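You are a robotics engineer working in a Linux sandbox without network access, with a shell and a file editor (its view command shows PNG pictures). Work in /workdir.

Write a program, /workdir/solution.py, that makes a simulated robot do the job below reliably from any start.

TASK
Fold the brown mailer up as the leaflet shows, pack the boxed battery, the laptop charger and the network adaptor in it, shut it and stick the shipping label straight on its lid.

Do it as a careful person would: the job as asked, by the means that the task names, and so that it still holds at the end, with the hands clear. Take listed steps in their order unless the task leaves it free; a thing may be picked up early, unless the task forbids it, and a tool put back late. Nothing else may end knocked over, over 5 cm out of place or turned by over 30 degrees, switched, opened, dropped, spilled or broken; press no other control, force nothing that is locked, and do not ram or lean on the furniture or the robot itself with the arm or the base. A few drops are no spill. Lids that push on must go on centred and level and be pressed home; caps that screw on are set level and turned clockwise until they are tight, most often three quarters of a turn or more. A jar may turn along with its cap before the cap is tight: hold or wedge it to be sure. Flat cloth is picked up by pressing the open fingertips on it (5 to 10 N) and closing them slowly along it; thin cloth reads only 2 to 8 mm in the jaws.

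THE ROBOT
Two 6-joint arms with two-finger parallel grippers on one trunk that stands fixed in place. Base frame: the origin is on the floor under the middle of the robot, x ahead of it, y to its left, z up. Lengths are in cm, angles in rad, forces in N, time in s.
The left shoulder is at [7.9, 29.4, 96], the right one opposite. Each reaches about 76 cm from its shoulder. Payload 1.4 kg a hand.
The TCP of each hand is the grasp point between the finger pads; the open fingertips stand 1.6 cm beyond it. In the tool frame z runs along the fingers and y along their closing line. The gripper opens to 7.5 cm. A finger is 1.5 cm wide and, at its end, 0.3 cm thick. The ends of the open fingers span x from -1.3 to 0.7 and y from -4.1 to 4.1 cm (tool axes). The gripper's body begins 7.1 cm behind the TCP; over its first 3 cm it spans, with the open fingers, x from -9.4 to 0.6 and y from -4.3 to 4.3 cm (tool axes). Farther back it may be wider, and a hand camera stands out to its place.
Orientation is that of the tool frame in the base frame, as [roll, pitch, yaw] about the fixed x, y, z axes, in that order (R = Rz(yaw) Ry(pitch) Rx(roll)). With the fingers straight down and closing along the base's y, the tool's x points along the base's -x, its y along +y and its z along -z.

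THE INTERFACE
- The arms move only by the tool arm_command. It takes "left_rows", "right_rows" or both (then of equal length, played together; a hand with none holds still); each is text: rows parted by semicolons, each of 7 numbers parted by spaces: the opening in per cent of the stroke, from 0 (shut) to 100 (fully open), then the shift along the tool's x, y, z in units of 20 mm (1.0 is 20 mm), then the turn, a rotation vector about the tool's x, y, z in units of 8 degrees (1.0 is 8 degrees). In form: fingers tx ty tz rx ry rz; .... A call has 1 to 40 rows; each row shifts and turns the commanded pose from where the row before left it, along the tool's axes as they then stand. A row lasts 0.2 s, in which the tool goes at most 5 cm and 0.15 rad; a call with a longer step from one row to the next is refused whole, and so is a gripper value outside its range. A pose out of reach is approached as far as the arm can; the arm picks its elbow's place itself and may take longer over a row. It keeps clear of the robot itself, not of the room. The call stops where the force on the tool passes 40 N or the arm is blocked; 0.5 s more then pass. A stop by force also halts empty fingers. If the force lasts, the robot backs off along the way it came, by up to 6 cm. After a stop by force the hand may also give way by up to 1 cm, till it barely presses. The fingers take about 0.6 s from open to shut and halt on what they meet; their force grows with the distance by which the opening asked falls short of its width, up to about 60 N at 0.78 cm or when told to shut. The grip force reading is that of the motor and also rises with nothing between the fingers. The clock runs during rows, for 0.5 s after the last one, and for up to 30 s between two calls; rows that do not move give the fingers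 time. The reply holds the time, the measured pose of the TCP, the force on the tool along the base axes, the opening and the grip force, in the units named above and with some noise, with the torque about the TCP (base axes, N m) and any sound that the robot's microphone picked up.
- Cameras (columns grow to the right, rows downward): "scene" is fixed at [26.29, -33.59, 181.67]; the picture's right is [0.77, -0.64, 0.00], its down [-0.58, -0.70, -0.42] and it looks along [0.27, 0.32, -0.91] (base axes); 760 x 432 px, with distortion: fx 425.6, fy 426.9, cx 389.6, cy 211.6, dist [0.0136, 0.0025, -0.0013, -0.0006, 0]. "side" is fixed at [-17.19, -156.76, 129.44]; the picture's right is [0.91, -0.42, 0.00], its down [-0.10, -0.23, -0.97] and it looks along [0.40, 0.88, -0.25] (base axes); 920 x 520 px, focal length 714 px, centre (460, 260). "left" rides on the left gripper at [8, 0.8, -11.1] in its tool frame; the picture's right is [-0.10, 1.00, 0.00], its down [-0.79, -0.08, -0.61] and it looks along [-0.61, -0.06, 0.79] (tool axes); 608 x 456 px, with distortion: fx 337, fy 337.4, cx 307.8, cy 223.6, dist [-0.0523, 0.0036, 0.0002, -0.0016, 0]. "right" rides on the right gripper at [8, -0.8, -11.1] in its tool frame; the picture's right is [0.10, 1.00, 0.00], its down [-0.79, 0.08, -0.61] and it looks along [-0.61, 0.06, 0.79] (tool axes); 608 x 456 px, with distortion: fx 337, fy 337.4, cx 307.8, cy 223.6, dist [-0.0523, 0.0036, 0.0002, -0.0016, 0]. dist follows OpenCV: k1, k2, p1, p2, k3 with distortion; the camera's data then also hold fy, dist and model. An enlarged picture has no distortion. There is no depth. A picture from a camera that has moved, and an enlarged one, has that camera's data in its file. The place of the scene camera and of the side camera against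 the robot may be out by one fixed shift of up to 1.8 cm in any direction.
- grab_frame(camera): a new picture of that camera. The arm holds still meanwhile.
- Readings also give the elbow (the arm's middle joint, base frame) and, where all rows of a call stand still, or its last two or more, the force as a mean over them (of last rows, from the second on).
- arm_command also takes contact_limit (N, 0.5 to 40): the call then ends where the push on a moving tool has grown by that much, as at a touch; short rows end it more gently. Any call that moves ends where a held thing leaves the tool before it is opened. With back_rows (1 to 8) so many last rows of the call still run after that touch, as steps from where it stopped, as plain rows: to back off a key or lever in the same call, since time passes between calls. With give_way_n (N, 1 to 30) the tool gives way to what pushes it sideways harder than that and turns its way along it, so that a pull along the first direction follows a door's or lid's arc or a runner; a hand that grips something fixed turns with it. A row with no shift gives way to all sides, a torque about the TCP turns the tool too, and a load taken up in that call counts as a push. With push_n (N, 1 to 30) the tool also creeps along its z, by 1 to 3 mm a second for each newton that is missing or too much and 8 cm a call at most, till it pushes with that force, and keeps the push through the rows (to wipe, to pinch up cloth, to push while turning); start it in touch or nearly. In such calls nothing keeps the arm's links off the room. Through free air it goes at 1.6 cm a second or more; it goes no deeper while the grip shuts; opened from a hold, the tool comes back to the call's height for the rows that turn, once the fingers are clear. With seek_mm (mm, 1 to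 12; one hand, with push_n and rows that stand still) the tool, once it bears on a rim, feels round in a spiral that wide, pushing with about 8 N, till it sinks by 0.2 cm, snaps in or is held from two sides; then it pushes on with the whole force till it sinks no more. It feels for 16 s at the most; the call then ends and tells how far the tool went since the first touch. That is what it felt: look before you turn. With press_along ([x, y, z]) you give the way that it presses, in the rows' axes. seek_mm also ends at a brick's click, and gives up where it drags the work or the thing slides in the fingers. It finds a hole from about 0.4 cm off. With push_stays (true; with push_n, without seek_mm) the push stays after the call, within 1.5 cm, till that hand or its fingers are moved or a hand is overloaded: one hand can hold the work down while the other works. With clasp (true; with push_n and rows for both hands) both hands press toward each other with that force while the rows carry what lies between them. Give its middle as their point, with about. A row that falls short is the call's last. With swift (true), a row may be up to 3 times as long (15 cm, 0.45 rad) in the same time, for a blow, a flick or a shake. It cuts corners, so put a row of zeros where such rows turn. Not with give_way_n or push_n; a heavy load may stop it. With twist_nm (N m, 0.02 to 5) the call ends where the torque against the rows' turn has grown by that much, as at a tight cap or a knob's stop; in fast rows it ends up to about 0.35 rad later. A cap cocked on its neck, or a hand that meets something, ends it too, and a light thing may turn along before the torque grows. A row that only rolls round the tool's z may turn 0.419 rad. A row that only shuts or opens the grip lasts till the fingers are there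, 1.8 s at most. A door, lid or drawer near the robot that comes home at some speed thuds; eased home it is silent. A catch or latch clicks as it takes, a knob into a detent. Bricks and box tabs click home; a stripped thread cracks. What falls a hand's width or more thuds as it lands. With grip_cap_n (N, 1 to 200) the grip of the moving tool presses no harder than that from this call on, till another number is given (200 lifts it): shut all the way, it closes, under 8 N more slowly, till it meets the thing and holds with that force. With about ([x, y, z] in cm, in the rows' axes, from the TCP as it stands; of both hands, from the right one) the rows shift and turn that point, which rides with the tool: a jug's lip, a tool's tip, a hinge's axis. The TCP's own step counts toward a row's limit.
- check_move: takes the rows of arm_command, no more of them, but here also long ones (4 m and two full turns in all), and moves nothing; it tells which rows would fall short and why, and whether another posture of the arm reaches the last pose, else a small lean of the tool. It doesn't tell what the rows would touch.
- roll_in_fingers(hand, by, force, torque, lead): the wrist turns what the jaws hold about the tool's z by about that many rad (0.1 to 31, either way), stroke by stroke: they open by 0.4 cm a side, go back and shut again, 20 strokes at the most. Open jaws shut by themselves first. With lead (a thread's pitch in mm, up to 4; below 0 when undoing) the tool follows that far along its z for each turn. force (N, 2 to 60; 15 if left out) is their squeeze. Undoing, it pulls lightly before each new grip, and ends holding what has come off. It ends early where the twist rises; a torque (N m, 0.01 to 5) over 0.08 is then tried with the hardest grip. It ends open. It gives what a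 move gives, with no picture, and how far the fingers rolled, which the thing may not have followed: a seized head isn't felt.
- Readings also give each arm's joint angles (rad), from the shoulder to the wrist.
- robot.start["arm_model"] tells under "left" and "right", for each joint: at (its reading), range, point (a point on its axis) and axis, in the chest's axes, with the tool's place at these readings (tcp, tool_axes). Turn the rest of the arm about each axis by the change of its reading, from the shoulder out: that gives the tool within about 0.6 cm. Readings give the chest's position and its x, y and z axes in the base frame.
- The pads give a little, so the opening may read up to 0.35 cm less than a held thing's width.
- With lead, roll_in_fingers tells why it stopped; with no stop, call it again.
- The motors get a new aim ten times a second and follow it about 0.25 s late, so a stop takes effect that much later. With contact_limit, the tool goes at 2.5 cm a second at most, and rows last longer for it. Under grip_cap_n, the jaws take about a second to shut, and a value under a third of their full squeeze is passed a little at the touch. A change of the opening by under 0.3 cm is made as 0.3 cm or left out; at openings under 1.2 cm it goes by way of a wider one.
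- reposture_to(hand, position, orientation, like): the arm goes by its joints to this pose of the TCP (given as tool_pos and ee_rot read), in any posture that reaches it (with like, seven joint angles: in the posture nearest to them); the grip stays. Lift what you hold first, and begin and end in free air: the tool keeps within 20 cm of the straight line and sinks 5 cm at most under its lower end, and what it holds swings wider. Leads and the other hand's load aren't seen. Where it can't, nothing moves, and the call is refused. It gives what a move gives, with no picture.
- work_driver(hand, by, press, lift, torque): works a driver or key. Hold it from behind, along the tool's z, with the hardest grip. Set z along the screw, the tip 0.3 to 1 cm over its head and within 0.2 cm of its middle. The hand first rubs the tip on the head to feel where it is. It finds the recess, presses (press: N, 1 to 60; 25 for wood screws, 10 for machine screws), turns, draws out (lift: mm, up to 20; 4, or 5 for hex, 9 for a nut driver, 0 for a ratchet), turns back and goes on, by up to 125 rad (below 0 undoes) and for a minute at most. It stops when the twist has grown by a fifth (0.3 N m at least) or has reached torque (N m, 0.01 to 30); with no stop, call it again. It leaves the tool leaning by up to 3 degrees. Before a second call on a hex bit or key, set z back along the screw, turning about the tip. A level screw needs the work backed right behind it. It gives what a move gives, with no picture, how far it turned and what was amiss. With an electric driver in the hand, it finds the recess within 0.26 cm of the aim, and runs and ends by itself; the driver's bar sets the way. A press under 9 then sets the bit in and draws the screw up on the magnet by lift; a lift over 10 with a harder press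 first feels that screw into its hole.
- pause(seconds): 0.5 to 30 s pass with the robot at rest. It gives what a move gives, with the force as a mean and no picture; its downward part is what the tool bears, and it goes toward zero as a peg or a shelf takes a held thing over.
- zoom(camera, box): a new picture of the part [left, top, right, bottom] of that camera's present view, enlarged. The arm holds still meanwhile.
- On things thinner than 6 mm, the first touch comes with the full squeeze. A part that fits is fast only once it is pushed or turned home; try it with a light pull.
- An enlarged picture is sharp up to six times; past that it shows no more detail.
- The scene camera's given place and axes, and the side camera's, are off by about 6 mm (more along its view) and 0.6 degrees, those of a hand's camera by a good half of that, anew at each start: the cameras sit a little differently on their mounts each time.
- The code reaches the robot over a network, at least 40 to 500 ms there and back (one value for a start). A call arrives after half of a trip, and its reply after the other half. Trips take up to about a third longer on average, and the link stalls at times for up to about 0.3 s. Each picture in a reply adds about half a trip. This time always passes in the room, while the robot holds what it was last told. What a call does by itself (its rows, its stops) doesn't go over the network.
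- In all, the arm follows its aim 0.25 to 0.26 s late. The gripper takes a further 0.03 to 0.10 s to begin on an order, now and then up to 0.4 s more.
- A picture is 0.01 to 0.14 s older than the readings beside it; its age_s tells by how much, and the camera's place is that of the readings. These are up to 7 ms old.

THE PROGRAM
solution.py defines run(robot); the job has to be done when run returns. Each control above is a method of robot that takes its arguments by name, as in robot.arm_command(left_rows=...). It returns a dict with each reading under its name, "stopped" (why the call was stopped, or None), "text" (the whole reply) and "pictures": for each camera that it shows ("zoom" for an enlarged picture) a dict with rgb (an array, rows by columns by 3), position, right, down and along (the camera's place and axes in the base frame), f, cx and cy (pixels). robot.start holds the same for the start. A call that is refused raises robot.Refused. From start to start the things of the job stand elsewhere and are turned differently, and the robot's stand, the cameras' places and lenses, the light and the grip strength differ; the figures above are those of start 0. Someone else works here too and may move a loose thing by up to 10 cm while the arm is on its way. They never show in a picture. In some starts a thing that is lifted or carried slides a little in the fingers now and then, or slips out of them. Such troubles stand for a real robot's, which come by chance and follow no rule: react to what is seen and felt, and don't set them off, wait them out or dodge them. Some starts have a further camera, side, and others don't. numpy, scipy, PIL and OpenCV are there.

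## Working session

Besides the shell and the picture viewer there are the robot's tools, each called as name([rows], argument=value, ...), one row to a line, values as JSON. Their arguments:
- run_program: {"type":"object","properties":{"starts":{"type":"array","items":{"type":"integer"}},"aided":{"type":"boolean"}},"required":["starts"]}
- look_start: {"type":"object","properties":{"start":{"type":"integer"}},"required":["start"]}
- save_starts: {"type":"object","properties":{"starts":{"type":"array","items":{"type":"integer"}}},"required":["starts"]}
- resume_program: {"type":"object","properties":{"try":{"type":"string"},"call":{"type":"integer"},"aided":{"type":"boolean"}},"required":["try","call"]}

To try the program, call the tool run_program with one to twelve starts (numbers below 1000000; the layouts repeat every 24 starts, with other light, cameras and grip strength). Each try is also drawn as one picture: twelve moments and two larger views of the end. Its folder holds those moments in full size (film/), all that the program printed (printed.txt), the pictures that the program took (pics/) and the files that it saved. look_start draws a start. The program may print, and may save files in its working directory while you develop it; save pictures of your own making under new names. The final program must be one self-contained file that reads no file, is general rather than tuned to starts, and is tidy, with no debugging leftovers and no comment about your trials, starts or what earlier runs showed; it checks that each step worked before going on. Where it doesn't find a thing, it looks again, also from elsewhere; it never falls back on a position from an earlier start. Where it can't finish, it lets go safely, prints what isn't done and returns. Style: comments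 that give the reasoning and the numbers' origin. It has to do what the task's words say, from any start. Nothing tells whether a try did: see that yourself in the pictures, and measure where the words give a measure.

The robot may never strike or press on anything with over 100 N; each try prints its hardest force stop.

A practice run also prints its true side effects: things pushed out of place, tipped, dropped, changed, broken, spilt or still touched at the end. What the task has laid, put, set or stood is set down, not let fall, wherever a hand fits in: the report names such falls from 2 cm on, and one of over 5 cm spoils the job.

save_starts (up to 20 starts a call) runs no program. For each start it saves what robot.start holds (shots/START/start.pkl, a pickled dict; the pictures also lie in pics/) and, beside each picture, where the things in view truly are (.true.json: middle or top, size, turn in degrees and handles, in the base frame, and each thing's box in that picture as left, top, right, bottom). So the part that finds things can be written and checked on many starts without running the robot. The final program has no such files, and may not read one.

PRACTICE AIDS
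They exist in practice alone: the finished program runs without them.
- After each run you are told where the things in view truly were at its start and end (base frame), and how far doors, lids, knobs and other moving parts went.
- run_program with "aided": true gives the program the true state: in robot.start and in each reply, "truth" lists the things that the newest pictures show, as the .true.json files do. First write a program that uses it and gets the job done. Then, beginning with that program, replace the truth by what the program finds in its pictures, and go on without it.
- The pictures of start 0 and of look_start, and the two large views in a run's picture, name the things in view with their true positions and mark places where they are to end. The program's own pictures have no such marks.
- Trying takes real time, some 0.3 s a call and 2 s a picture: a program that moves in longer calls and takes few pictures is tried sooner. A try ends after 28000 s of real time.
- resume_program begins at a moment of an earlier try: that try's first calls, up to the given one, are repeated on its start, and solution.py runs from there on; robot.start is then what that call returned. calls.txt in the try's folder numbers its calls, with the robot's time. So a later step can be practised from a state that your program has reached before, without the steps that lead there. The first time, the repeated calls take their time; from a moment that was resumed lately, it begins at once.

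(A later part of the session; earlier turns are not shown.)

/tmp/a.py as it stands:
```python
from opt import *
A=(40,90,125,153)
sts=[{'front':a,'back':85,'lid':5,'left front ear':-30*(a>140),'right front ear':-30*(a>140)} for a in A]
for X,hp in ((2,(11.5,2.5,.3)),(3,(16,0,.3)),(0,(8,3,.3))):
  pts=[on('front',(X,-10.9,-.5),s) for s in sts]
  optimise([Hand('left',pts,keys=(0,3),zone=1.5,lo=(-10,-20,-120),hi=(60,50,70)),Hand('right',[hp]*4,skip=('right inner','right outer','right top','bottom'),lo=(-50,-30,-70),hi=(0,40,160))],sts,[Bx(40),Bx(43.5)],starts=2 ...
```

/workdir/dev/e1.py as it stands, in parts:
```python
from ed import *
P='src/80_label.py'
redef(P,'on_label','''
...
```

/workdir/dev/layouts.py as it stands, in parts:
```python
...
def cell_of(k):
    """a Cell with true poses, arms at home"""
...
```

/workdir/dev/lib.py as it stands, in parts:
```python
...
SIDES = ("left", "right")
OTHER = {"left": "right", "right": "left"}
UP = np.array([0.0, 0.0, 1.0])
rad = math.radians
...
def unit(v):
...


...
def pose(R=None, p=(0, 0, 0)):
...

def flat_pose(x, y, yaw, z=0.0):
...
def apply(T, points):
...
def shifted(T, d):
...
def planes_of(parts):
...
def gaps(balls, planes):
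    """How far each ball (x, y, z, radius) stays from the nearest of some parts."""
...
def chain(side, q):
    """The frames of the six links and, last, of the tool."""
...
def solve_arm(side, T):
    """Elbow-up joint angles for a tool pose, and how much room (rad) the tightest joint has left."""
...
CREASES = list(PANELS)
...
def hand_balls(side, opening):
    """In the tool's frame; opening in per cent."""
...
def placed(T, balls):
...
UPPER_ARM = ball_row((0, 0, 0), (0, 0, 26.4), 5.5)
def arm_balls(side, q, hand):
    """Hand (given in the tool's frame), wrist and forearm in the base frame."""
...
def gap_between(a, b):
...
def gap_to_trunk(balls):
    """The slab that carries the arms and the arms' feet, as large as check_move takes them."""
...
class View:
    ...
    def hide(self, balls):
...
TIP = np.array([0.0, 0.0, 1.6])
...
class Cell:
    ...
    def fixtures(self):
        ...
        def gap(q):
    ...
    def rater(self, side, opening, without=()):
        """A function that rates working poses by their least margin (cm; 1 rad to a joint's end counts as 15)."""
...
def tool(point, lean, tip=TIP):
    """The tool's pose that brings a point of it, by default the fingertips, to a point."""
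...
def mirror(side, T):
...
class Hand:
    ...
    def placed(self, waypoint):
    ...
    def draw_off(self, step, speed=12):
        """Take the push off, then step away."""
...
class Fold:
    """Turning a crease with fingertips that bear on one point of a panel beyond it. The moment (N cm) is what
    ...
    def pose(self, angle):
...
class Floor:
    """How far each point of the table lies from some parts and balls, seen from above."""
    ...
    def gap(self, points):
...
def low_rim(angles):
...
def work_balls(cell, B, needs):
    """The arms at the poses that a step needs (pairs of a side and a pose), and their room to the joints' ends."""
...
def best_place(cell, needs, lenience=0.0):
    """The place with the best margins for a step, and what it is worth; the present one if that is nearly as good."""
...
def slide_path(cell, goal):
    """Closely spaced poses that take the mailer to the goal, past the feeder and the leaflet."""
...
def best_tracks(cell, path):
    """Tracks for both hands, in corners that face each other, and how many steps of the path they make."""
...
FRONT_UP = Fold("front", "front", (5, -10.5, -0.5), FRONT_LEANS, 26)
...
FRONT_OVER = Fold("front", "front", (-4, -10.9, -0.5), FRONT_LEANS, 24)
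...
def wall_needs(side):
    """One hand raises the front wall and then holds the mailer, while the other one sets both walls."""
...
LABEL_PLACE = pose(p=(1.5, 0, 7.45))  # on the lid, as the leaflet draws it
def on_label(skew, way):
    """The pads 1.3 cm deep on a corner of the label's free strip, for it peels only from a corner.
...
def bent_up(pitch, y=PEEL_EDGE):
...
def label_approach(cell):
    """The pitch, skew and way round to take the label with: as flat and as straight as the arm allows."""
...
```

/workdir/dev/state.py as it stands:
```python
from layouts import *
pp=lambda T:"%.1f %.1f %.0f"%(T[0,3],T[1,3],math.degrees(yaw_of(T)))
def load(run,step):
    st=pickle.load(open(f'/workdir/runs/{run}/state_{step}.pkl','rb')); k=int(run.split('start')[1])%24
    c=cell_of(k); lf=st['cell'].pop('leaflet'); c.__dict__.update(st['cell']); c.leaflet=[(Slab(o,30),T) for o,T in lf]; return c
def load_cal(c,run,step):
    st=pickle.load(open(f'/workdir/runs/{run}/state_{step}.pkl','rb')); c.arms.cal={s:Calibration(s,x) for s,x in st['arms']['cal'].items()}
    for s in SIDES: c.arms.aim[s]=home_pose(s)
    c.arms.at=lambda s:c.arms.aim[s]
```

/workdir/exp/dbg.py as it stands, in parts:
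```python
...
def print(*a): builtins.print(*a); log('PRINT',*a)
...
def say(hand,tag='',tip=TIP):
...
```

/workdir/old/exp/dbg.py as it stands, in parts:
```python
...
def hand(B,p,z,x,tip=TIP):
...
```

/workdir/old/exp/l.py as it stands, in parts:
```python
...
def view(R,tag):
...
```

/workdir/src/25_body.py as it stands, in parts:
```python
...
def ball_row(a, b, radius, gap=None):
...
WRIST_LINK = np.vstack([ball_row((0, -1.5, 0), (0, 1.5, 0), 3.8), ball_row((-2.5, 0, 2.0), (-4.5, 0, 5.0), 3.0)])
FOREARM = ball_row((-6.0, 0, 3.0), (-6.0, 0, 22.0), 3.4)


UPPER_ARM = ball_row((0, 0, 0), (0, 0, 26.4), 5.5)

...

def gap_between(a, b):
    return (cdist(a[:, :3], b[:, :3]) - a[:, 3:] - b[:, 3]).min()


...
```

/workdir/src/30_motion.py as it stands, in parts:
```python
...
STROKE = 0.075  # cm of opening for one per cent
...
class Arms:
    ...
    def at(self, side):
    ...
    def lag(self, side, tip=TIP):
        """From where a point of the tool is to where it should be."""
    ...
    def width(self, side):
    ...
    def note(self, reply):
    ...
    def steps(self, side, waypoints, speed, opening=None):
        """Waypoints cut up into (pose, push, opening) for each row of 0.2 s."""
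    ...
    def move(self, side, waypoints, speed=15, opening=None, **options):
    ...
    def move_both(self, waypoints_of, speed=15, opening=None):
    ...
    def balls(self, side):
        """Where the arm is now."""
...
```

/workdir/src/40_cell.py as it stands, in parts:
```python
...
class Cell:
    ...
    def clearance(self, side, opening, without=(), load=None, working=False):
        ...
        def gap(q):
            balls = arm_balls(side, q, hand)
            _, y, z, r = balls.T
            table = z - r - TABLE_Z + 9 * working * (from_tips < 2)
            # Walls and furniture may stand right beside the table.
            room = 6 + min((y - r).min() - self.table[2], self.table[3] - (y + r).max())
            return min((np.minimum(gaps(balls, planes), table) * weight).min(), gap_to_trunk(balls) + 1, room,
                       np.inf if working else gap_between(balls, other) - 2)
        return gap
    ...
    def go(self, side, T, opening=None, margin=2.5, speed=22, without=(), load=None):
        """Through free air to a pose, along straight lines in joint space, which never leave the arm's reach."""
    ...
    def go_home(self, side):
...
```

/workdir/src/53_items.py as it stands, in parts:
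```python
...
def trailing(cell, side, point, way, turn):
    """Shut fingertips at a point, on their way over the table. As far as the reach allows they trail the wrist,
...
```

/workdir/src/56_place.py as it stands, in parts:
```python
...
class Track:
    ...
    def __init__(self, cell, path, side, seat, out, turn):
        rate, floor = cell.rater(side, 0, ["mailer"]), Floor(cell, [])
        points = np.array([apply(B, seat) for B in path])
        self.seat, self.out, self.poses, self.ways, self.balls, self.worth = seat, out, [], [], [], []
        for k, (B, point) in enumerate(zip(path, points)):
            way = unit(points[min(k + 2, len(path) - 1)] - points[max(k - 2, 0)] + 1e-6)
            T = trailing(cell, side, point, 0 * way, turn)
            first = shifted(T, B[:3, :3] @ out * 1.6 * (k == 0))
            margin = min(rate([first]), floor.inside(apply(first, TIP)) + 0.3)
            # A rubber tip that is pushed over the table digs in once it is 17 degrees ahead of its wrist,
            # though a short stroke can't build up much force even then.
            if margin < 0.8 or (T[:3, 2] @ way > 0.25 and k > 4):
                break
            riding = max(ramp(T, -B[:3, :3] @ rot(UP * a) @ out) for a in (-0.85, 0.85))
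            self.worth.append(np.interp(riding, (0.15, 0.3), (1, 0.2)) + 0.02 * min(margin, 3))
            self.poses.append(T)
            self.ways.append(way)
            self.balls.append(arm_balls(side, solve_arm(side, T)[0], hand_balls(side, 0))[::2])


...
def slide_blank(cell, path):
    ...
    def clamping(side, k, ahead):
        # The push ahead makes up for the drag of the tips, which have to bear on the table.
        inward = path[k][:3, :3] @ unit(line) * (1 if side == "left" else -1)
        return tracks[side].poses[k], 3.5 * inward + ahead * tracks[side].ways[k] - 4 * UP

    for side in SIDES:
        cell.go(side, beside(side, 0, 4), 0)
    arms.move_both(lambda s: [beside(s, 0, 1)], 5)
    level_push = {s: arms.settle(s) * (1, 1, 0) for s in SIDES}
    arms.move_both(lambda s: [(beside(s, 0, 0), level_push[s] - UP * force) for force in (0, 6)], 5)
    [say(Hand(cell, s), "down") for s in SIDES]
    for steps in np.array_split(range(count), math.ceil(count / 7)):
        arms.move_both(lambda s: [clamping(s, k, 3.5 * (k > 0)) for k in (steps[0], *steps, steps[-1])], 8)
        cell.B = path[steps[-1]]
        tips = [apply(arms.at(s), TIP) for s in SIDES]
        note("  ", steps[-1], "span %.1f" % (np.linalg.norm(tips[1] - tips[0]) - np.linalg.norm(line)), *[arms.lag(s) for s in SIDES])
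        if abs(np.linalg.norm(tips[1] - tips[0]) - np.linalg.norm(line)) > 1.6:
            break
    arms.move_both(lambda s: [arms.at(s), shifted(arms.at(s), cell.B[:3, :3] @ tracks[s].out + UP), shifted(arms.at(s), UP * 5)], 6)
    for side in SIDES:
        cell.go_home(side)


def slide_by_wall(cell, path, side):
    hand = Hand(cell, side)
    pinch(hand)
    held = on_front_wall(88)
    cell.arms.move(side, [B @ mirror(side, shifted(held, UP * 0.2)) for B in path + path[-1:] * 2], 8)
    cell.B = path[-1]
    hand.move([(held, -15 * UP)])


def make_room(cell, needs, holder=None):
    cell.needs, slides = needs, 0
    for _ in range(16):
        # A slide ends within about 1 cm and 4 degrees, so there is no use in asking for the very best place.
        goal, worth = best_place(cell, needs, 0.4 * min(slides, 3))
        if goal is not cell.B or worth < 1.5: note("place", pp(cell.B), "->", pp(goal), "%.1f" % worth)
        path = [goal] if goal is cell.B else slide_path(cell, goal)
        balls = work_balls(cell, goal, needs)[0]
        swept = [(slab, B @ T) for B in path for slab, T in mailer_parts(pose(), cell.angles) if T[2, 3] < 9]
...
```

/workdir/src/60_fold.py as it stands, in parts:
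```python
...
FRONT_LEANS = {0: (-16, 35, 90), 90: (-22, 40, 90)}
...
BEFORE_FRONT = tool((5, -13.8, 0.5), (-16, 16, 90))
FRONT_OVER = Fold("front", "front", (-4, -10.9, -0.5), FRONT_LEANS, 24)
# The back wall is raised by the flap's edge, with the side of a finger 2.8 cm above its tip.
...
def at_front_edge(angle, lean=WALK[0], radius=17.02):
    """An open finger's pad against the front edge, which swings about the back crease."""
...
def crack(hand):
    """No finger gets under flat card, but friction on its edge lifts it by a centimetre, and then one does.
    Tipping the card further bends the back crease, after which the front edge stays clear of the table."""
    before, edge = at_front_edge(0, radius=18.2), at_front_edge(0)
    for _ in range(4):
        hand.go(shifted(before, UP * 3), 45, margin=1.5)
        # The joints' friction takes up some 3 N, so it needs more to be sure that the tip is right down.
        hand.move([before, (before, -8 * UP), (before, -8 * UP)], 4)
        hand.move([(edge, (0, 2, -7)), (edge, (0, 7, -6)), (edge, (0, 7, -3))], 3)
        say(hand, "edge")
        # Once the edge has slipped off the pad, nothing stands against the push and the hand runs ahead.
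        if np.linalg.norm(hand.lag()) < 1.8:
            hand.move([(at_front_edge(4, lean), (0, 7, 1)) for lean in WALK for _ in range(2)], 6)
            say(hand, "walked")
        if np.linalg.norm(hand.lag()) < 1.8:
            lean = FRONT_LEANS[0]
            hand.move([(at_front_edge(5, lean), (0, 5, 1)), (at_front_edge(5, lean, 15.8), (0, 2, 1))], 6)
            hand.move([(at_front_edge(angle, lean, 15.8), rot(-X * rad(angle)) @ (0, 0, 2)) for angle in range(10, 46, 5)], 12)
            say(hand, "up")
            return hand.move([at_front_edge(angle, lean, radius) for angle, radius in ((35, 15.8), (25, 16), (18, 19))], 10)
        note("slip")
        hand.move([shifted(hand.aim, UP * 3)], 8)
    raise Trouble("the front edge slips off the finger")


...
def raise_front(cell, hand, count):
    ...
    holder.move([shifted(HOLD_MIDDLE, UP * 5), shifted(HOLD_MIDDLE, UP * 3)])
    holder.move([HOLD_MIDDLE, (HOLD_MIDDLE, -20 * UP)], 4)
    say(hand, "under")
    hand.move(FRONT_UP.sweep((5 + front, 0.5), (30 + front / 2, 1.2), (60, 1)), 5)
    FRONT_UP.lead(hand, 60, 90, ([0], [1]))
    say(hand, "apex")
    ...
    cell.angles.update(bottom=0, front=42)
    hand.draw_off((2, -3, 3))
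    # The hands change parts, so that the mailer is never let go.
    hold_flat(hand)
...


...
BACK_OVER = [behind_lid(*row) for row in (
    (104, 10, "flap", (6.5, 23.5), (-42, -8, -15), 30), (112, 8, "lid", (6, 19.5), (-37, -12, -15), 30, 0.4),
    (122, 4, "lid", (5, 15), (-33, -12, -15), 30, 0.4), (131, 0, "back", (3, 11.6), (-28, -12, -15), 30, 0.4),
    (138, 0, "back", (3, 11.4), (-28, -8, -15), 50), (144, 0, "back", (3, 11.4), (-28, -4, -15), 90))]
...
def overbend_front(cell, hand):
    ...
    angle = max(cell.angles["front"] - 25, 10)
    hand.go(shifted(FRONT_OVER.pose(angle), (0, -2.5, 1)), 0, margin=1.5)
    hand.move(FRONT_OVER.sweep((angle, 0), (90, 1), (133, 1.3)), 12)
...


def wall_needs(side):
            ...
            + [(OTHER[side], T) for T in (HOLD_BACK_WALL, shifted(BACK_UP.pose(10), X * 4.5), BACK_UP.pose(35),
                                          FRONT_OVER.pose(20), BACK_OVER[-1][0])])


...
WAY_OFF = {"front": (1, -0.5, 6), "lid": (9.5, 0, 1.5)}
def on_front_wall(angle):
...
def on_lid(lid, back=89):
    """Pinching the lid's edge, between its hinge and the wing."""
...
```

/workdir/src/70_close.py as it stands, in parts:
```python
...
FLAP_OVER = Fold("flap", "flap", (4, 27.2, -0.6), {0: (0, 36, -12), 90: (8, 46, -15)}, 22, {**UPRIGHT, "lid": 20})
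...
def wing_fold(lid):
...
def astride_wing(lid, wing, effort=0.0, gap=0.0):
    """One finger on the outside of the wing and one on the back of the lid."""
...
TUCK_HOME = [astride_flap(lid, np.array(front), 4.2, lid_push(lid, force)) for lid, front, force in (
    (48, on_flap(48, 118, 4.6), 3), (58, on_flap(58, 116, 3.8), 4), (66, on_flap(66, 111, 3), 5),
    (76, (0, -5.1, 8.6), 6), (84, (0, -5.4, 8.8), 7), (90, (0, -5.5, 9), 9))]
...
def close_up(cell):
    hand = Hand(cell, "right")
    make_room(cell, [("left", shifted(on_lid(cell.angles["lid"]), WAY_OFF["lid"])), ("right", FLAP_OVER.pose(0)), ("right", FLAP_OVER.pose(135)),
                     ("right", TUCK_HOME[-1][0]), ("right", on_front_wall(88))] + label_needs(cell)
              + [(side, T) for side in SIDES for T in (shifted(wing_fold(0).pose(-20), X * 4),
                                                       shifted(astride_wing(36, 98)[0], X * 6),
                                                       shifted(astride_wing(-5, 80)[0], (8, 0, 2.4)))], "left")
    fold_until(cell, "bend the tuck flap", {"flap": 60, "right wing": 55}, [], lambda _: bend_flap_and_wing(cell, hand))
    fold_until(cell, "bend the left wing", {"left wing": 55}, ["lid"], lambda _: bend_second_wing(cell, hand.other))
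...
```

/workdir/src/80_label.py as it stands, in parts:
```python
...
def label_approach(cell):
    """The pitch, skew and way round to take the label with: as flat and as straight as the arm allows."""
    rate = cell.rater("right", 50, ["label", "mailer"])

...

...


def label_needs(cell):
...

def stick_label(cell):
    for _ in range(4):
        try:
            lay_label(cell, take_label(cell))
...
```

```bash
cd /workdir; grep -h "   label [0-9]" runs/144_start16/log.txt; cat > /tmp/o.py <<'E'
from state import *
import lib
for k in (16,22,15,17,20):
    c=cell_of(k); print(k,pp(c.label)); c.B=flat_pose(36.5,0,rad(-89),74);c.angles.update({n:90 for n in CREASES if n!='bottom'})
    rate=c.rater("right",50,["label"])
    for way in (SIDES if k in(16,22) else ['right']):
        print(way, 'lid', [round(float(rate([c.B@LABEL_PLACE @ bent_up(p) @ on_label(s,way) @ pose(p=-UP * b) for p, b in ((30, 0), (58, 5))][1:])),1) for s in range(-30,31,10)])
        for pitch in (15,25,35,45,55):
            r=[]
            for skew in range(-30,31,5):
                T = c.label @ bent_up(pitch) @ on_label(skew, way); r.append(rate([T, T @ pose(p=-UP * 3), shifted(T, UP * 6)]))
            print('  ',pitch,' '.join('%4.1f'%x for x in r))
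E
dev/py /tmp/o.py
```

```text
   label 15 5 left 0.4 -0.0 -0.4
16 43.2 -46.2 -65
left lid [1.0, -0.7, -2.6, -4.9, -7.4, -10.1, -12.8]
   15 -10.0 -4.5 -2.7 -1.5 -0.9  0.2  2.0  4.2  4.5  3.3  2.3  1.5  0.8
   25 -4.9 -0.4 -2.1 -1.4 -0.4  0.9  2.6  4.4  5.7  5.6  5.5  5.4  5.3
   35 -2.5 -2.2 -1.5 -0.6  0.6  1.9  3.5  5.3  6.3  6.3  6.2  6.1  6.1
   45 -1.9 -1.3 -0.5  0.6  1.8  3.2  4.8  6.5  6.8  6.7  6.6  6.6  6.4
   55 -2.7 -0.1  0.9  2.0  3.3  4.8  6.4  6.9  6.8  6.7  6.6  6.6  6.4
right lid [-2.3, 4.3, 6.8, 8.1, 9.4, 10.5, 9.6]
   15 -11.4 -9.4 -6.6 -3.4 -1.1 -3.7 -7.6 -12.8 -14.0 -14.4 -9.4 -5.9 -3.5
   25 -4.5 -1.6 -0.4 -1.9 -3.7 -6.1 -8.9 -12.1 -15.5 -15.4 -13.9 -11.0 -8.6
   35 -1.7 -0.8 -1.9 -3.3 -4.9 -6.8 -8.9 -11.1 -13.4 -15.7 -15.8 -14.5 -12.5
   45 -0.8 -1.7 -2.7 -3.9 -5.2 -6.7 -8.3 -10.0 -11.7 -13.4 -15.1 -15.7 -15.5
   55 -1.4 -2.1 -3.0 -4.0 -5.1 -6.2 -7.5 -8.8 -10.1 -11.4 -12.8 -14.1 -15.4
22 47.5 -42.2 -56
left lid [1.0, -0.7, -2.6, -4.9, -7.4, -10.1, -12.8]
   15 -14.3 -8.3 -2.6  0.4  0.9  1.9  3.5  4.4  4.8  4.7  4.6  4.4  2.5
   25 -9.5 -4.5  0.3  0.8  1.6  2.7  4.2  5.8  5.7  5.6  5.5  5.4  5.4
   35 -7.3 -1.9  1.2  1.9  2.9  4.0  5.4  6.4  6.3  6.3  6.2  6.1  6.1
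   45 -7.5 -1.7  2.1  3.4  4.5  5.7  6.6  6.9  6.8  6.7  6.6  6.6  6.4
   55 -9.4 -4.5  0.7  3.7  5.6  6.2  6.6  6.9  6.8  6.7  6.6  6.6  6.4
right lid [-2.3, 4.3, 6.8, 8.1, 9.4, 10.5, 9.6]
   15 -7.9 -5.9 -3.4 -0.8 -1.1 -3.6 -7.3 -12.3 -14.6 -14.5 -9.6 -6.0 -3.5
   25 -1.4 -1.8 -0.7 -2.1 -3.9 -6.1 -8.9 -12.0 -15.3 -15.4 -13.8 -11.0 -8.6
   35 -0.3 -1.2 -2.3 -3.6 -5.2 -7.0 -9.0 -11.2 -13.5 -15.7 -15.9 -14.4 -12.4
   45 -1.4 -2.3 -3.2 -4.4 -5.6 -7.0 -8.6 -10.2 -11.9 -13.6 -15.2 -15.7 -15.3
   55 -2.1 -2.8 -3.6 -4.6 -5.6 -6.7 -7.9 -9.1 -10.4 -11.7 -13.0 -14.3 -15.6
15 45.5 -30.5 -97
right lid [-2.3, 4.3, 6.8, 8.1, 9.4, 10.5, 9.6]
   15  0.6  1.4  2.5  0.7 -1.1 -3.2 -5.2 -7.0 -8.5 -9.6 -10.3 -10.4 -9.9
   25  2.4  2.9  3.5  3.9  2.0  0.3 -1.2 -2.3 -2.5 -2.6 -0.2 -0.4 -0.1
   35  2.9  3.5  4.3  5.1  5.6  4.6  3.5  2.8  2.3  1.9  1.5  1.4  1.3
   45  3.4  4.0  4.6  5.1  5.6  6.1  6.5  5.8  5.3  4.9  4.7  4.7  4.8
   55  3.5  4.0  4.6  5.1  5.6  6.2  6.6  6.9  6.8  6.7  6.6  6.6  6.5
17 44.6 -29.2 -65
right lid [-2.3, 4.3, 6.8, 8.1, 9.4, 10.5, 9.6]
   15 -10.0 -11.6 -12.8 -13.5 -13.5 -12.7 -10.9 -8.3 -5.1 -2.7 -1.3 -5.0 -10.5
   25 -1.8 -2.8 -3.5 -3.6 -2.9 -1.4 -0.3 -2.8 -2.0 -0.9 -3.2 -6.2 -9.8
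   35 -0.8 -0.6 -0.9 -0.8 -0.4  0.1  0.7  1.4  0.1 -1.6 -3.6 -5.9 -8.5
   45  3.4  3.2  3.1  3.0  3.1  3.4  2.4  1.3 -0.1 -1.5 -3.2 -5.1 -7.1
   55  3.5  4.0  4.6  5.1  4.4  3.5  2.4  1.4  0.2 -1.1 -2.5 -4.1 -5.7
20 56.0 -42.2 -63
right lid [-2.3, 4.3, 6.8, 8.1, 9.4, 10.5, 9.6]
   15 -2.3 -1.7 -0.8  0.4  1.9  2.3  1.2 -0.2 -2.4 -5.5 -10.1 -15.9 -15.3
   25  3.0  2.9  2.4  1.8  1.0 -0.0 -1.3 -2.9 -4.9 -7.4 -10.5 -14.0 -15.0
   35  2.2  1.7  1.1  0.4 -0.5 -1.5 -2.7 -4.1 -5.8 -7.8 -10.0 -12.4 -14.8
   45  1.2  0.7  0.1 -0.5 -1.3 -2.3 -3.4 -4.6 -5.9 -7.4 -9.1 -10.9 -12.8
   55  0.4  0.1 -0.4 -1.1 -1.8 -2.6 -3.5 -4.5 -5.6 -6.8 -8.1 -9.5 -10.9
```

```bash
cd /workdir; grep -n "def trailing" -A12 src/53_items.py; cat dev/slides.py; cat > /tmp/o.py <<'E'
from state import *
import lib
c=load('153_start35','ready'); load_cal(c,'153_start35','ready')
path=slide_path(c,flat_pose(40.5,0,rad(-96),74))
tr,n=best_tracks(c,path[:26])
for k in range(0,n,4):
  for h in (0,4)[:2-(k>0)]:
    q={s:solve_arm(s,shifted(tr[s].poses[k],UP*h))[0] for s in SIDES}
    b={s:arm_balls(s,q[s],hand_balls(s,0)) for s in SIDES}
    u={s:placed(chain(s,q[s])[1],UPPER_ARM) for s in SIDES}
    print(k,h,[tr[s].poses[k][:3,3].round() for s in SIDES],'%.1f'%gap_between(b['left'],b['right']),'%.1f %.1f'%(gap_between(b['left'],u['right']),gap_between(u['left'],b['right'])),'%.1f'%gap_to_trunk(b['left']))
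E
dev/py /tmp/o.py
```

```text
88:def trailing(cell, side, point, way, turn):
89-    """Shut fingertips at a point, on their way over the table. As far as the reach allows they trail the wrist,
90-    which is 25.6 cm from them: ahead of it they would dig in."""
91-    out = (point - apply(cell.arms.cal[side].foot, SHOULDER[side])) * (1, 1, 0)
92-    wrist = out + 8 * way
93-    back = (out - wrist * min(1, 46.5 / np.linalg.norm(wrist))) / 25.6
94-    down = math.sqrt(max(1 - back @ back, 0.2))
95-    return tool(point, frame(back - UP * down, -out) @ rot(UP * rad(turn)))
96-
97-
98-def nudge(cell, name):
99-    """Push an item that can't be grasped where it lies a little way toward a place where it can."""
100-    T, (length, width, _) = cell.items[name], ITEM_SIZES[name]
from state import *
import lib,time,sys
np.set_printoptions(precision=1,suppress=True,linewidth=200)
out=[]; lib.note=lambda *a: out.append(' '.join(map(str,a)))
for k in map(int,sys.argv[1:]) if sys.argv[1:] else range(24):
    c=cell_of(k); c.items={}; t=time.time()
    try: c.leaflet=load('144_start%d'%k,'ready').leaflet
    except Exception: pass
    for s in SIDES: c.arms.aim[s]=home_pose(s)
    c.arms.at=lambda s:c.arms.aim[s]
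    side=max(SIDES,key=lambda s:best_place(c,wall_needs(s))[1]); goal,w=best_place(c,wall_needs(side)); print(k,pp(c.B),'->',pp(goal),side)
    for n in range(9):
        if np.linalg.norm(goal-c.B)<1e-3: break
        try: path=slide_path(c,goal); tr,count=best_tracks(c,path[:26])
        except Trouble as e: print('    ',e); break
        c.B=path[count-1]; print('    ',out[-1].replace('array',''),'of',len(path),pp(c.B),'lean',[round(max(math.degrees(math.acos(min(1,-T[2,2]))) for T in x.poses[:count])) for x in tr.values()],'%.0fs'%(time.time()-t)); t=time.time()Traceback (most recent call last):
  File "/tmp/o.py", line 5, in <module>
    tr,n=best_tracks(c,path[:26])
         ~~~~~~~~~~~^^^^^^^^^^^^^
  File "/workdir/dev/lib.py", line 1778, in best_tracks
    note("slide", best[1], len(path), "%.1f" % best[0], [t.seat[:2] for t in best[2].values()])
    ^^^^
NameError: name 'note' is not defined. Did you mean: 'None'?
```

```bash
cd /workdir; sed -i 's/^import lib$/import lib; lib.note=lambda *a:0/' /tmp/o.py; dev/py /tmp/o.py
```

```text
0 0 [array([ 24., -16.,  76.]), array([ 55., -10.,  76.])] 6.8 -1.7 19.4 3.3
0 4 [array([ 24., -16.,  76.]), array([ 55., -10.,  76.])] 4.9 -3.8 19.9 4.1
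4 0 [array([ 23., -11.,  76.]), array([ 54., -14.,  76.])] 8.0 0.9 21.9 2.4
8 0 [array([23., -6., 76.]), array([ 52., -17.,  76.])] 10.9 5.7 25.6 1.9
12 0 [array([24., -0., 76.]), array([ 49., -20.,  76.])] 12.4 11.8 28.6 2.1
16 0 [array([26.,  4., 76.]), array([ 45., -21.,  76.])] 9.8 18.2 30.5 3.1
20 0 [array([28.,  8., 76.]), array([ 40., -22.,  76.])] 10.1 24.3 31.3 4.9
24 0 [array([32., 11., 76.]), array([ 35., -21.,  76.])] 11.2 29.7 30.7 7.5
```

```bash
cd /workdir; grep -n "\.balls(\|UPPER_ARM\|arm_balls(" src/*.py | cut -c1-150; cat > /tmp/o.py <<'E'
from state import *
import lib; lib.note=lambda *a:0
c=load('153_start32','ready'); load_cal(c,'153_start32','ready')
B=flat_pose(37.8,0.8,rad(-84),74); planes=planes_of(c.fixtures())
over=shifted(FRONT_OVER.pose(17),(0,-2.5,1))
for side in SIDES:
  n=wall_needs(side)+[(OTHER[side],over),(side,shifted(FRONT_UP.pose(35),(2,-3,3)))]
  print(side)
  for s,T in n:
    b,room=work_balls(c,B,[(s,T)]); print('  ',s,apply(T,TIP).round(),'%.1f %.1f %.1f'%(room,gap_to_trunk(b),gaps(b,planes).min()))
  for sub in (n[:7]+n[8:9],n):
    G,w=best_place(c,sub); print(pp(G),w)
print(Floor(c,c.fixtures()).gap(apply(B,low_rim(c.angles))))
E
dev/py /tmp/o.py
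```

```text
src/25_body.py:45:UPPER_ARM = ball_row((0, 0, 0), (0, 0, 26.4), 5.5)
src/25_body.py:48:def arm_balls(side, q, hand):
src/30_motion.py:192:        return arm_balls(side, solve_arm(side, self.at(side))[0], hand_balls(side, self.width(side) / STROKE))
src/40_cell.py:31:            upper = placed(chain(side, solve_arm(side, self.arms.at(side))[0])[1], UPPER_ARM)
src/40_cell.py:32:            view.hide(np.vstack([self.arms.balls(side), upper]) + (0, 0, 0, 0.1 if side == own else 0.8))
src/40_cell.py:88:        planes, other = self.obstacles(without), self.arms.balls(OTHER[side])
src/40_cell.py:95:            balls = arm_balls(side, q, hand)
src/56_place.py:22:    return (np.vstack([arm_balls(side, q, hand_balls(side, 20)) for side, q, _ in solved]),
src/56_place.py:107:            self.balls.append(arm_balls(side, solve_arm(side, T)[0], hand_balls(side, 0))[::2])
left
   left [  4. -12.   0.] 14.9 3.6 23.2
   left [  4. -10.   2.] 9.7 5.9 17.0
   left [  5. -14.   0.] 9.5 0.5 27.9
   left [20.  0.  0.] 9.6 11.9 14.1
   right [4. 9. 0.] 11.2 21.4 2.0
   right [12. 26.  1.] 7.0 20.3 1.2
   right [ 7. 23.  9.] 10.4 21.7 4.9
   right [ -4. -11.   2.] 11.6 -0.4 20.7
   right [ 3. -0.  4.] 13.0 14.0 11.2
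   right [ -4. -13.   2.] 11.2 -2.0 21.5
   left [  7. -13.   6.] 7.0 -1.1 31.4
37.5 2.5 -82 1.3974364471236693
39.0 0.0 -89 0.05264490672478151
right
   right [  4. -12.   0.] 14.1 3.0 14.9
   right [  4. -10.   2.] 11.4 6.1 20.0
   right [  5. -14.   0.] 8.4 0.9 17.1
   right [20.  0.  0.] 6.3 17.4 1.2
   left [4. 9. 0.] 12.4 18.9 4.6
   left [12. 26.  1.] 14.4 21.1 -3.3
   left [ 7. 23.  9.] 12.4 22.2 -3.3
   left [ -4. -11.   2.] 14.3 0.3 19.4
   left [ 3. -0.  4.] 16.0 12.4 6.0
   left [ -4. -13.   2.] 14.3 -1.2 20.2
   right [  7. -13.   6.] 4.7 -0.0 20.7
43.5 0.0 -89 -0.050485035279435764
43.5 0.0 -89 -0.050485035279435764
2.098449945449829
```

```bash
cd /workdir; cat > /tmp/e.py <<'E'
from ed import *
# upper arms count between the arms
sub('src/25_body.py','''def gap_between(a, b):''','''def upper_arm(side, q):
    """It stays clear of the table and what is on it, but the other hand can come near it."""
    return placed(chain(side, q)[1], UPPER_ARM)


def gap_between(a, b):''')
sub('src/25_body.py','''FOREARM = ball_row((-6.0, 0, 3.0), (-6.0, 0, 22.0), 3.4)


UPPER''','''FOREARM = ball_row((-6.0, 0, 3.0), (-6.0, 0, 22.0), 3.4)
UPPER''')
sub('src/30_motion.py','''        return arm_balls(side, solve_arm(side, self.at(side))[0], hand_balls(side, self.width(side) / STROKE))''',
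'''        q = solve_arm(side, self.at(side))[0]
        return np.vstack([arm_balls(side, q, hand_balls(side, self.width(side) / STROKE)), upper_arm(side, q)])''')
sub('src/40_cell.py','''            upper = placed(chain(side, solve_arm(side, self.arms.at(side))[0])[1], UPPER_ARM)
            view.hide(np.vstack([self.arms.balls(side), upper]) + (0''','''            view.hide(self.arms.balls(side) + (0''')
sub('src/40_cell.py','''np.inf if working else gap_between(balls, other) - 2)''','''np.inf if working else gap_between(np.vstack([balls, upper_arm(side, q)]), other) - 2)''')
sub('src/56_place.py','''            self.balls.append(arm_balls(side, solve_arm(side, T)[0], hand_balls(side, 0))[::2])''',
'''            q = solve_arm(side, shifted(first, UP * 3 * (k == 0)))[0]
            self.balls.append(np.vstack([arm_balls(side, q, hand_balls(side, 0))[::2], upper_arm(side, q)]))''')
sub('src/56_place.py','''            T = trailing(cell, side, point, 0 * way, turn)''','''            T = trailing(cell, side, point, turn)''')
sub('src/53_items.py','''def trailing(cell, side, point, way, turn):''','''def trailing(cell, side, point, turn, way=0.0):''')
sub('src/56_place.py','''        return tracks[side].poses[k], 3.5 * inward''','''        return shifted(tracks[side].poses[k], sunk[side]), 3.5 * inward''')
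sub('src/56_place.py','''    [say(Hand(cell, s), "down") for s in SIDES]
''','''    [say(Hand(cell, s), "down") for s in SIDES]
    # The arms are stiff up and down, so a few millimetres of error in the table's height would undo that push.
    sunk = {s: -UP * arms.lag(s)[2] for s in SIDES}
''')
sub('src/56_place.py','''        note("  ", steps[-1], "span %.1f" % (np.linalg.norm(tips[1] - tips[0]) - np.linalg.norm(line)), *[arms.lag(s) for s in SIDES])
        if abs(np.linalg.norm(tips[1] - tips[0]) - np.linalg.norm(line)) > 1.6:
            break
    arms.move_both(lambda s: [arms.at(s), shifted(arms.at(s), cell.B[:3, :3] @ tracks[s].out + UP), shifted(arms.at(s), UP * 5)], 6)
''','''        slipped = np.linalg.norm(line) - np.linalg.norm(tips[1] - tips[0])
        note("  ", steps[-1], "slipped %.1f" % slipped, *[arms.lag(s) for s in SIDES])
        if abs(slipped) > 1.6:
            break
    # A finger that has slipped into a slit or under the card has to come out by as much before it rises.
    out = {s: cell.B[:3, :3] @ tracks[s].out * (1.2 + np.clip(slipped, 0, 2.5)) for s in SIDES}
    arms.move_both(lambda s: [shifted(arms.at(s), step) for step in (0, out[s] + UP * 0.4, out[s] + UP * 0.4, out[s] + UP * 5)], 6)
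''')
sub('src/56_place.py','''def make_room(''','''def slide_shut(cell, path):
    """The shut box is clamped by its ends, between the fingertips of both hands."""
    arms, T = cell.arms, tool((10.8, 0, 3), (-30, 20, -8))

    def clamping(side, B, ahead):
        held = B @ mirror(side, T)
        way = unit((path[-1] @ mirror(side, T) - held)[:3, 3] + 1e-6)
        return held, B[:3, 0] * (10 if side == "left" else -10) + ahead * way

    for side in SIDES:
        Hand(cell, side).go(shifted(T, X * 3), 0)
    arms.move_both(lambda s: [cell.B @ mirror(s, T), clamping(s, cell.B, 0)] + [clamping(s, B, 3) for B in path[1:-1]]
                   + [clamping(s, path[-1], 0)] * 2, 5)
    cell.B = path[-1]
    arms.move_both(lambda s: [arms.at(s), cell.B @ mirror(s, shifted(T, X * 4))], 6)
    for side in SIDES:
        cell.go_home(side)


def make_room(''')
sub('src/56_place.py','''            else:
                slide_by_wall(''','''            elif cell.angles["lid"] > 85:
                slide_shut(cell, path)
            else:
                slide_by_wall(''')
# walls
sub('src/60_fold.py','''FRONT_OVER = Fold("front", "front", (-4, -10.9, -0.5), FRONT_LEANS, 24)''',
'''FRONT_OVER = Fold("front", "front", (-4, -10.9, -0.5), {20: (-16, 22, 90), 90: FRONT_LEANS[90]}, 24)''')
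sub('src/60_fold.py','''shifted(FRONT_OVER.pose(angle), (0, -2.5, 1))''','''shifted(FRONT_OVER.pose(angle), (0, -2, 1))''')
sub('src/60_fold.py','''                                          FRONT_OVER.pose(20), BACK_OVER''','''                                          shifted(FRONT_OVER.pose(17), (0, -2, 1)), BACK_OVER''')
sub('src/60_fold.py','''    hand.draw_off((2, -3, 3))''','''    hand.draw_off((2, -2, 3))''')
sub('src/60_fold.py','''        # Once the edge has slipped off the pad, nothing stands against the push and the hand runs ahead.
        if np.linalg.norm(hand.lag()) < 1.8:
            hand.move([(at_front_edge(4, lean), (0, 7, 1))''','''        felt = 17.1 + np.clip(hand.lag()[1], -1.2, 0.5)
        # Once the edge has slipped off the pad, nothing stands against the push and the hand runs ahead.
        if np.linalg.norm(hand.lag()) < 1.8:
            hand.move([(at_front_edge(4, lean, felt), (0, 7, 1))''')
sub('src/60_fold.py','''            lean = FRONT_LEANS[0]
            hand.move([(at_front_edge(5, lean), (0, 5, 1)), (at_front_edge(5, lean, 15.8), (0, 2, 1))], 6)
            hand.move([(at_front_edge(angle, lean, 15.8), rot''','''            lean, under = FRONT_LEANS[0], felt - 1.2
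            hand.move([(at_front_edge(5, lean, felt), (0, 5, 1)), (at_front_edge(5, lean, under), (0, 2, 1))], 6)
            hand.move([(at_front_edge(angle, lean, under), rot''')
sub('src/60_fold.py','''((35, 15.8), (25, 16), (18, 19))''','''((35, under), (25, under), (18, 19))''')
# closing and label
sub('src/70_close.py','''    make_room(cell, [("left", shifted(on_lid(cell.angles["lid"]), WAY_OFF["lid"])), ("right", FLAP_OVER.pose(0)), ("right", FLAP_OVER.pose(135)),
                     ("right", TUCK_HOME[-1][0]), ("right", on_front_wall(88))] + label_needs(cell)
              + [(side, T) for side in SIDES for T in (shifted(wing_fold(0).pose(-20), X * 4),
                                                       shifted(astride_wing(36, 98)[0], X * 6),
                                                       shifted(astride_wing(-5, 80)[0], (8, 0, 2.4)))], "left")
''','''    held = on_lid(cell.angles["lid"])
    both = [shifted(wing_fold(0).pose(-20), X * 4), shifted(astride_wing(36, 98)[0], X * 6),
            shifted(astride_wing(-5, 80)[0], (8, 0, 2.4))]
    left = [shifted(held, WAY_OFF["lid"]), held, on_lid(30)]
    right = [FLAP_OVER.pose(0), FLAP_OVER.pose(135), TUCK_HOME[-1][0], on_front_wall(88)]
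    make_room(cell, [("left", T) for T in left + both] + [("right", T) for T in right + both], "left")
''')
sub('src/80_label.py','''["label", "mailer"])''','''["label"])''')
sub('src/80_label.py','''def stick_label(cell):
''','''def stick_label(cell):
    make_room(cell, label_needs(cell))
''')
E
cd dev; PYTHONPATH=. python3 /tmp/e.py; cd ..; grep -n "trailing(" src/*.py; sed -n '/^def nudge/,/^def /p' src/53_items.py
```

```text
src/53_items.py:88:def trailing(cell, side, point, turn, way=0.0):
src/53_items.py:114:            poses = [trailing(cell, side, point, T[:3, :3] @ way / 2, turn) for point in points]
src/56_place.py:96:            T = trailing(cell, side, point, turn)
def nudge(cell, name):
    """Push an item that can't be grasped where it lies a little way toward a place where it can."""
    T, (length, width, _) = cell.items[name], ITEM_SIZES[name]
    floor, best = Floor(cell, cell.fixtures() + mailer_parts(cell.B, cell.angles)), (0.3, None)
    for heading in np.radians(np.arange(0, 360, 30)):
        way = rot(UP * heading) @ X
        behind = 1 / max(abs(way[0]) / length * 2, abs(way[1]) / width * 2)
        after = T @ pose(p=way * 6)
        rim = rim_of(item_parts(name, after))
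        if floor.inside(rim) < 2 or floor.gap(rim) < 1:
            continue
        points = apply(T, [UP * 0.6 - way * (behind + 2.5), UP * 0.6 + way * (6 - behind)])
        nearer = min(np.linalg.norm((T[:3, 3] - s)[:2]) for s in SHOULDER.values()) \
            - min(np.linalg.norm((after[:3, 3] - s)[:2]) for s in SHOULDER.values())
        worth = 0.1 * nearer + ease_of_picking(cell, name, after)
        for side, turn in itertools.product(SIDES, (0, 90, -90)):
            poses = [trailing(cell, side, point, T[:3, :3] @ way / 2, turn) for point in points]
            margin = cell.rater(side, 0, [name])([shifted(poses[0], UP * 4), *poses])
            if margin > 0.5 and min(margin, 1.5) + worth > best[0]:
                best = (min(margin, 1.5) + worth, side, poses)
    if best[1] is None:
        raise Trouble("the %s is out of reach" % name)
    _, side, (start, end) = best
    cell.go(side, shifted(start, UP * 4), 0)
    cell.arms.move(side, [start, end, end, blend(end, start, 0.4), shifted(blend(end, start, 0.4), UP * 4)], 5)
    cell.go_home(side)


def pick_up(cell, name, side, G):
```

```bash
cd /workdir; sed -i 's|trailing(cell, side, point, T\[:3, :3\] @ way / 2, turn)|trailing(cell, side, point, turn, T[:3, :3] @ way / 2)|' src/53_items.py; python3 build.py exp/dbg.py exp/trk.py exp/a.py; cat > /tmp/o.py <<'E'
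from state import *
import lib; lib.note=lambda *a:0
def cl(c):
    held = on_lid(-22)
    both = [shifted(wing_fold(0).pose(-20), X * 4), shifted(astride_wing(36, 98)[0], X * 6), shifted(astride_wing(-5, 80)[0], (8, 0, 2.4))]
    left = [shifted(held, WAY_OFF["lid"]), held, on_lid(30)]
    right = [FLAP_OVER.pose(0), FLAP_OVER.pose(135), TUCK_HOME[-1][0], on_front_wall(88)]
    return [("left", T) for T in left + both] + [("right", T) for T in right + both]
for k in (3,8,11,15,16,17,18,20,21,22,23):
    c=cell_of(k); c.items={}; c.angles.update({n:90 for n in CREASES if n not in('bottom','lid','flap','left wing','right wing')},lid=-22); out=[]
    c.B=flat_pose(41,30,rad(-90),74); c.B,w=best_place(c,cl(c)); out.append('%s %.1f'%(pp(c.B),w))
    c.angles.update({n:90 for n in CREASES if n!='bottom'})
    for _ in range(2):
        a=label_approach(c); T=c.label @ bent_up(a[0]) @ on_label(*a[1:]); out.append('%s %.1f'%(a,c.rater('right',50,['label'])([T,T@pose(p=-UP*3)])))
        B,w=best_place(c,label_needs(c)); out.append('%s %.1f'%('' if B is c.B else pp(B),w))
        if B is c.B: break
        path=slide_path(c,B); T=tool((10.8, 0, 3), (-30, 20, -8))
        out.append('slide %s'%[round(float(c.rater(s,0,['mailer'])([P@mirror(s,shifted(T,X*4)) for P in path]+[P@mirror(s,T) for P in path])),1) for s in SIDES]); c.B=B
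    print(k,*out,sep=' | ')
E
dev/py /tmp/o.py; dev/py dev/slides.py 11 12 15 18 19 8 2>&1 | cut -c1-130
```

```text
3 | 36.0 0.0 -89 1.9 | (35, 5, 'right') 2.0 |  2.7
8 | 36.0 0.0 -89 2.5 | (25, 5, 'right') 2.1 |  2.9
11 | 36.0 0.0 -89 2.6 | (40, 5, 'right') 1.7 |  2.9
15 | 36.0 7.5 -82 1.8 | (35, 5, 'right') 2.8 |  2.8
16 | 36.0 0.0 -89 2.9 | (15, 5, 'left') 4.2 | 45.0 -2.5 -75 2.9 | slide [6.0, 6.4] | (15, 5, 'left') 4.2 |  2.9
17 | 36.0 -5.0 -96 1.9 | (35, 5, 'right') 1.4 |  2.9
18 | 36.0 0.0 -89 2.9 | (45, 5, 'right') 1.8 |  2.9
20 | 36.0 0.0 -89 2.9 | (15, -5, 'right') 2.3 |  2.9
21 | 42.0 0.0 -89 0.0 | (15, 5, 'right') 4.9 | 45.0 0.0 -89 2.9 | slide [7.6, 7.6] | (15, 5, 'right') 4.9 |  2.9
22 | 36.0 0.0 -89 2.9 | (15, 5, 'left') 4.4 | 45.0 -2.5 -75 2.9 | slide [6.0, 4.8] | (15, 5, 'left') 4.4 |  2.9
23 | 36.0 0.0 -89 2.9 | (45, 5, 'right') 1.5 |  2.9
11 40.3 -12.5 32 -> 39.0 0.0 -89 left
     slide 13 26 13.7 [([ 9.7, 21.6]), ([-14.9,  -5.6])] of 32 39.2 -9.0 -15 lean [13, 0] 2s
     slide 20 20 21.2 [([-14.9,   5.6]), ([14.9, -5.6])] of 20 39.0 -0.0 -89 lean [0, 3] 1s
12 52.2 8.5 109 -> 40.5 0.0 -89 left
     slide 16 26 16.7 [([14.9, -5.6]), ([-9.7, 21.6])] of 40 47.6 7.6 171 lean [1, 8] 2s
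     slide 18 25 17.6 [([-11.7,  12.4]), ([ 9.7, 21.6])] of 25 41.9 2.8 -118 lean [41, 13] 1s
     slide 8 8 8.5 [([-14.9,  -5.6]), ([14.9,  5.6])] of 8 40.5 -0.0 -89 lean [0, 0] 0s
15 50.8 15.6 54 -> 42.0 5.0 -96 left
     slide 20 26 21.1 [([14.9,  5.6]), ([-14.9,  -5.6])] of 45 40.7 8.0 1 lean [13, 9] 3s
     slide 26 26 14.0 [([-11.7,  12.4]), ([14.9, -5.6])] of 26 42.0 5.0 -96 lean [12, 30] 1s
18 46.4 -21.0 -16 -> 40.5 0.0 -103 left
     slide 26 26 27.6 [([-14.9,   5.6]), ([14.9, -5.6])] of 40 36.2 -3.7 -80 lean [8, 15] 2s
     slide 11 11 11.7 [([-14.9,  -5.6]), ([14.9,  5.6])] of 11 40.5 0.0 -103 lean [0, 0] 1s
19 49.2 0.9 122 -> 40.5 0.0 -75 right
     slide 20 26 21.2 [([11.7, 12.4]), ([-9.7, 21.6])] of 41 40.4 2.7 -161 lean [10, 15] 3s
     slide 20 20 20.7 [([-14.9,  -5.6]), ([14.9,  5.6])] of 20 40.5 0.0 -75 lean [7, 1] 1s
8 31.4 4.0 -106 -> 39.0 0.0 -82 left
     slide 12 12 12.7 [([-14.9,  -5.6]), ([14.9,  5.6])] of 12 39.0 0.0 -82 lean [0, 0] 1s
```

```bash
cd /workdir; python3 build.py && python3 dev/names.py; python3 build.py exp/dbg.py exp/trk.py exp/a.py; cp -r src old/src_ctx21b
```

```text
unused []
make_room {'worth'}
long lines 4 lines 2678
```

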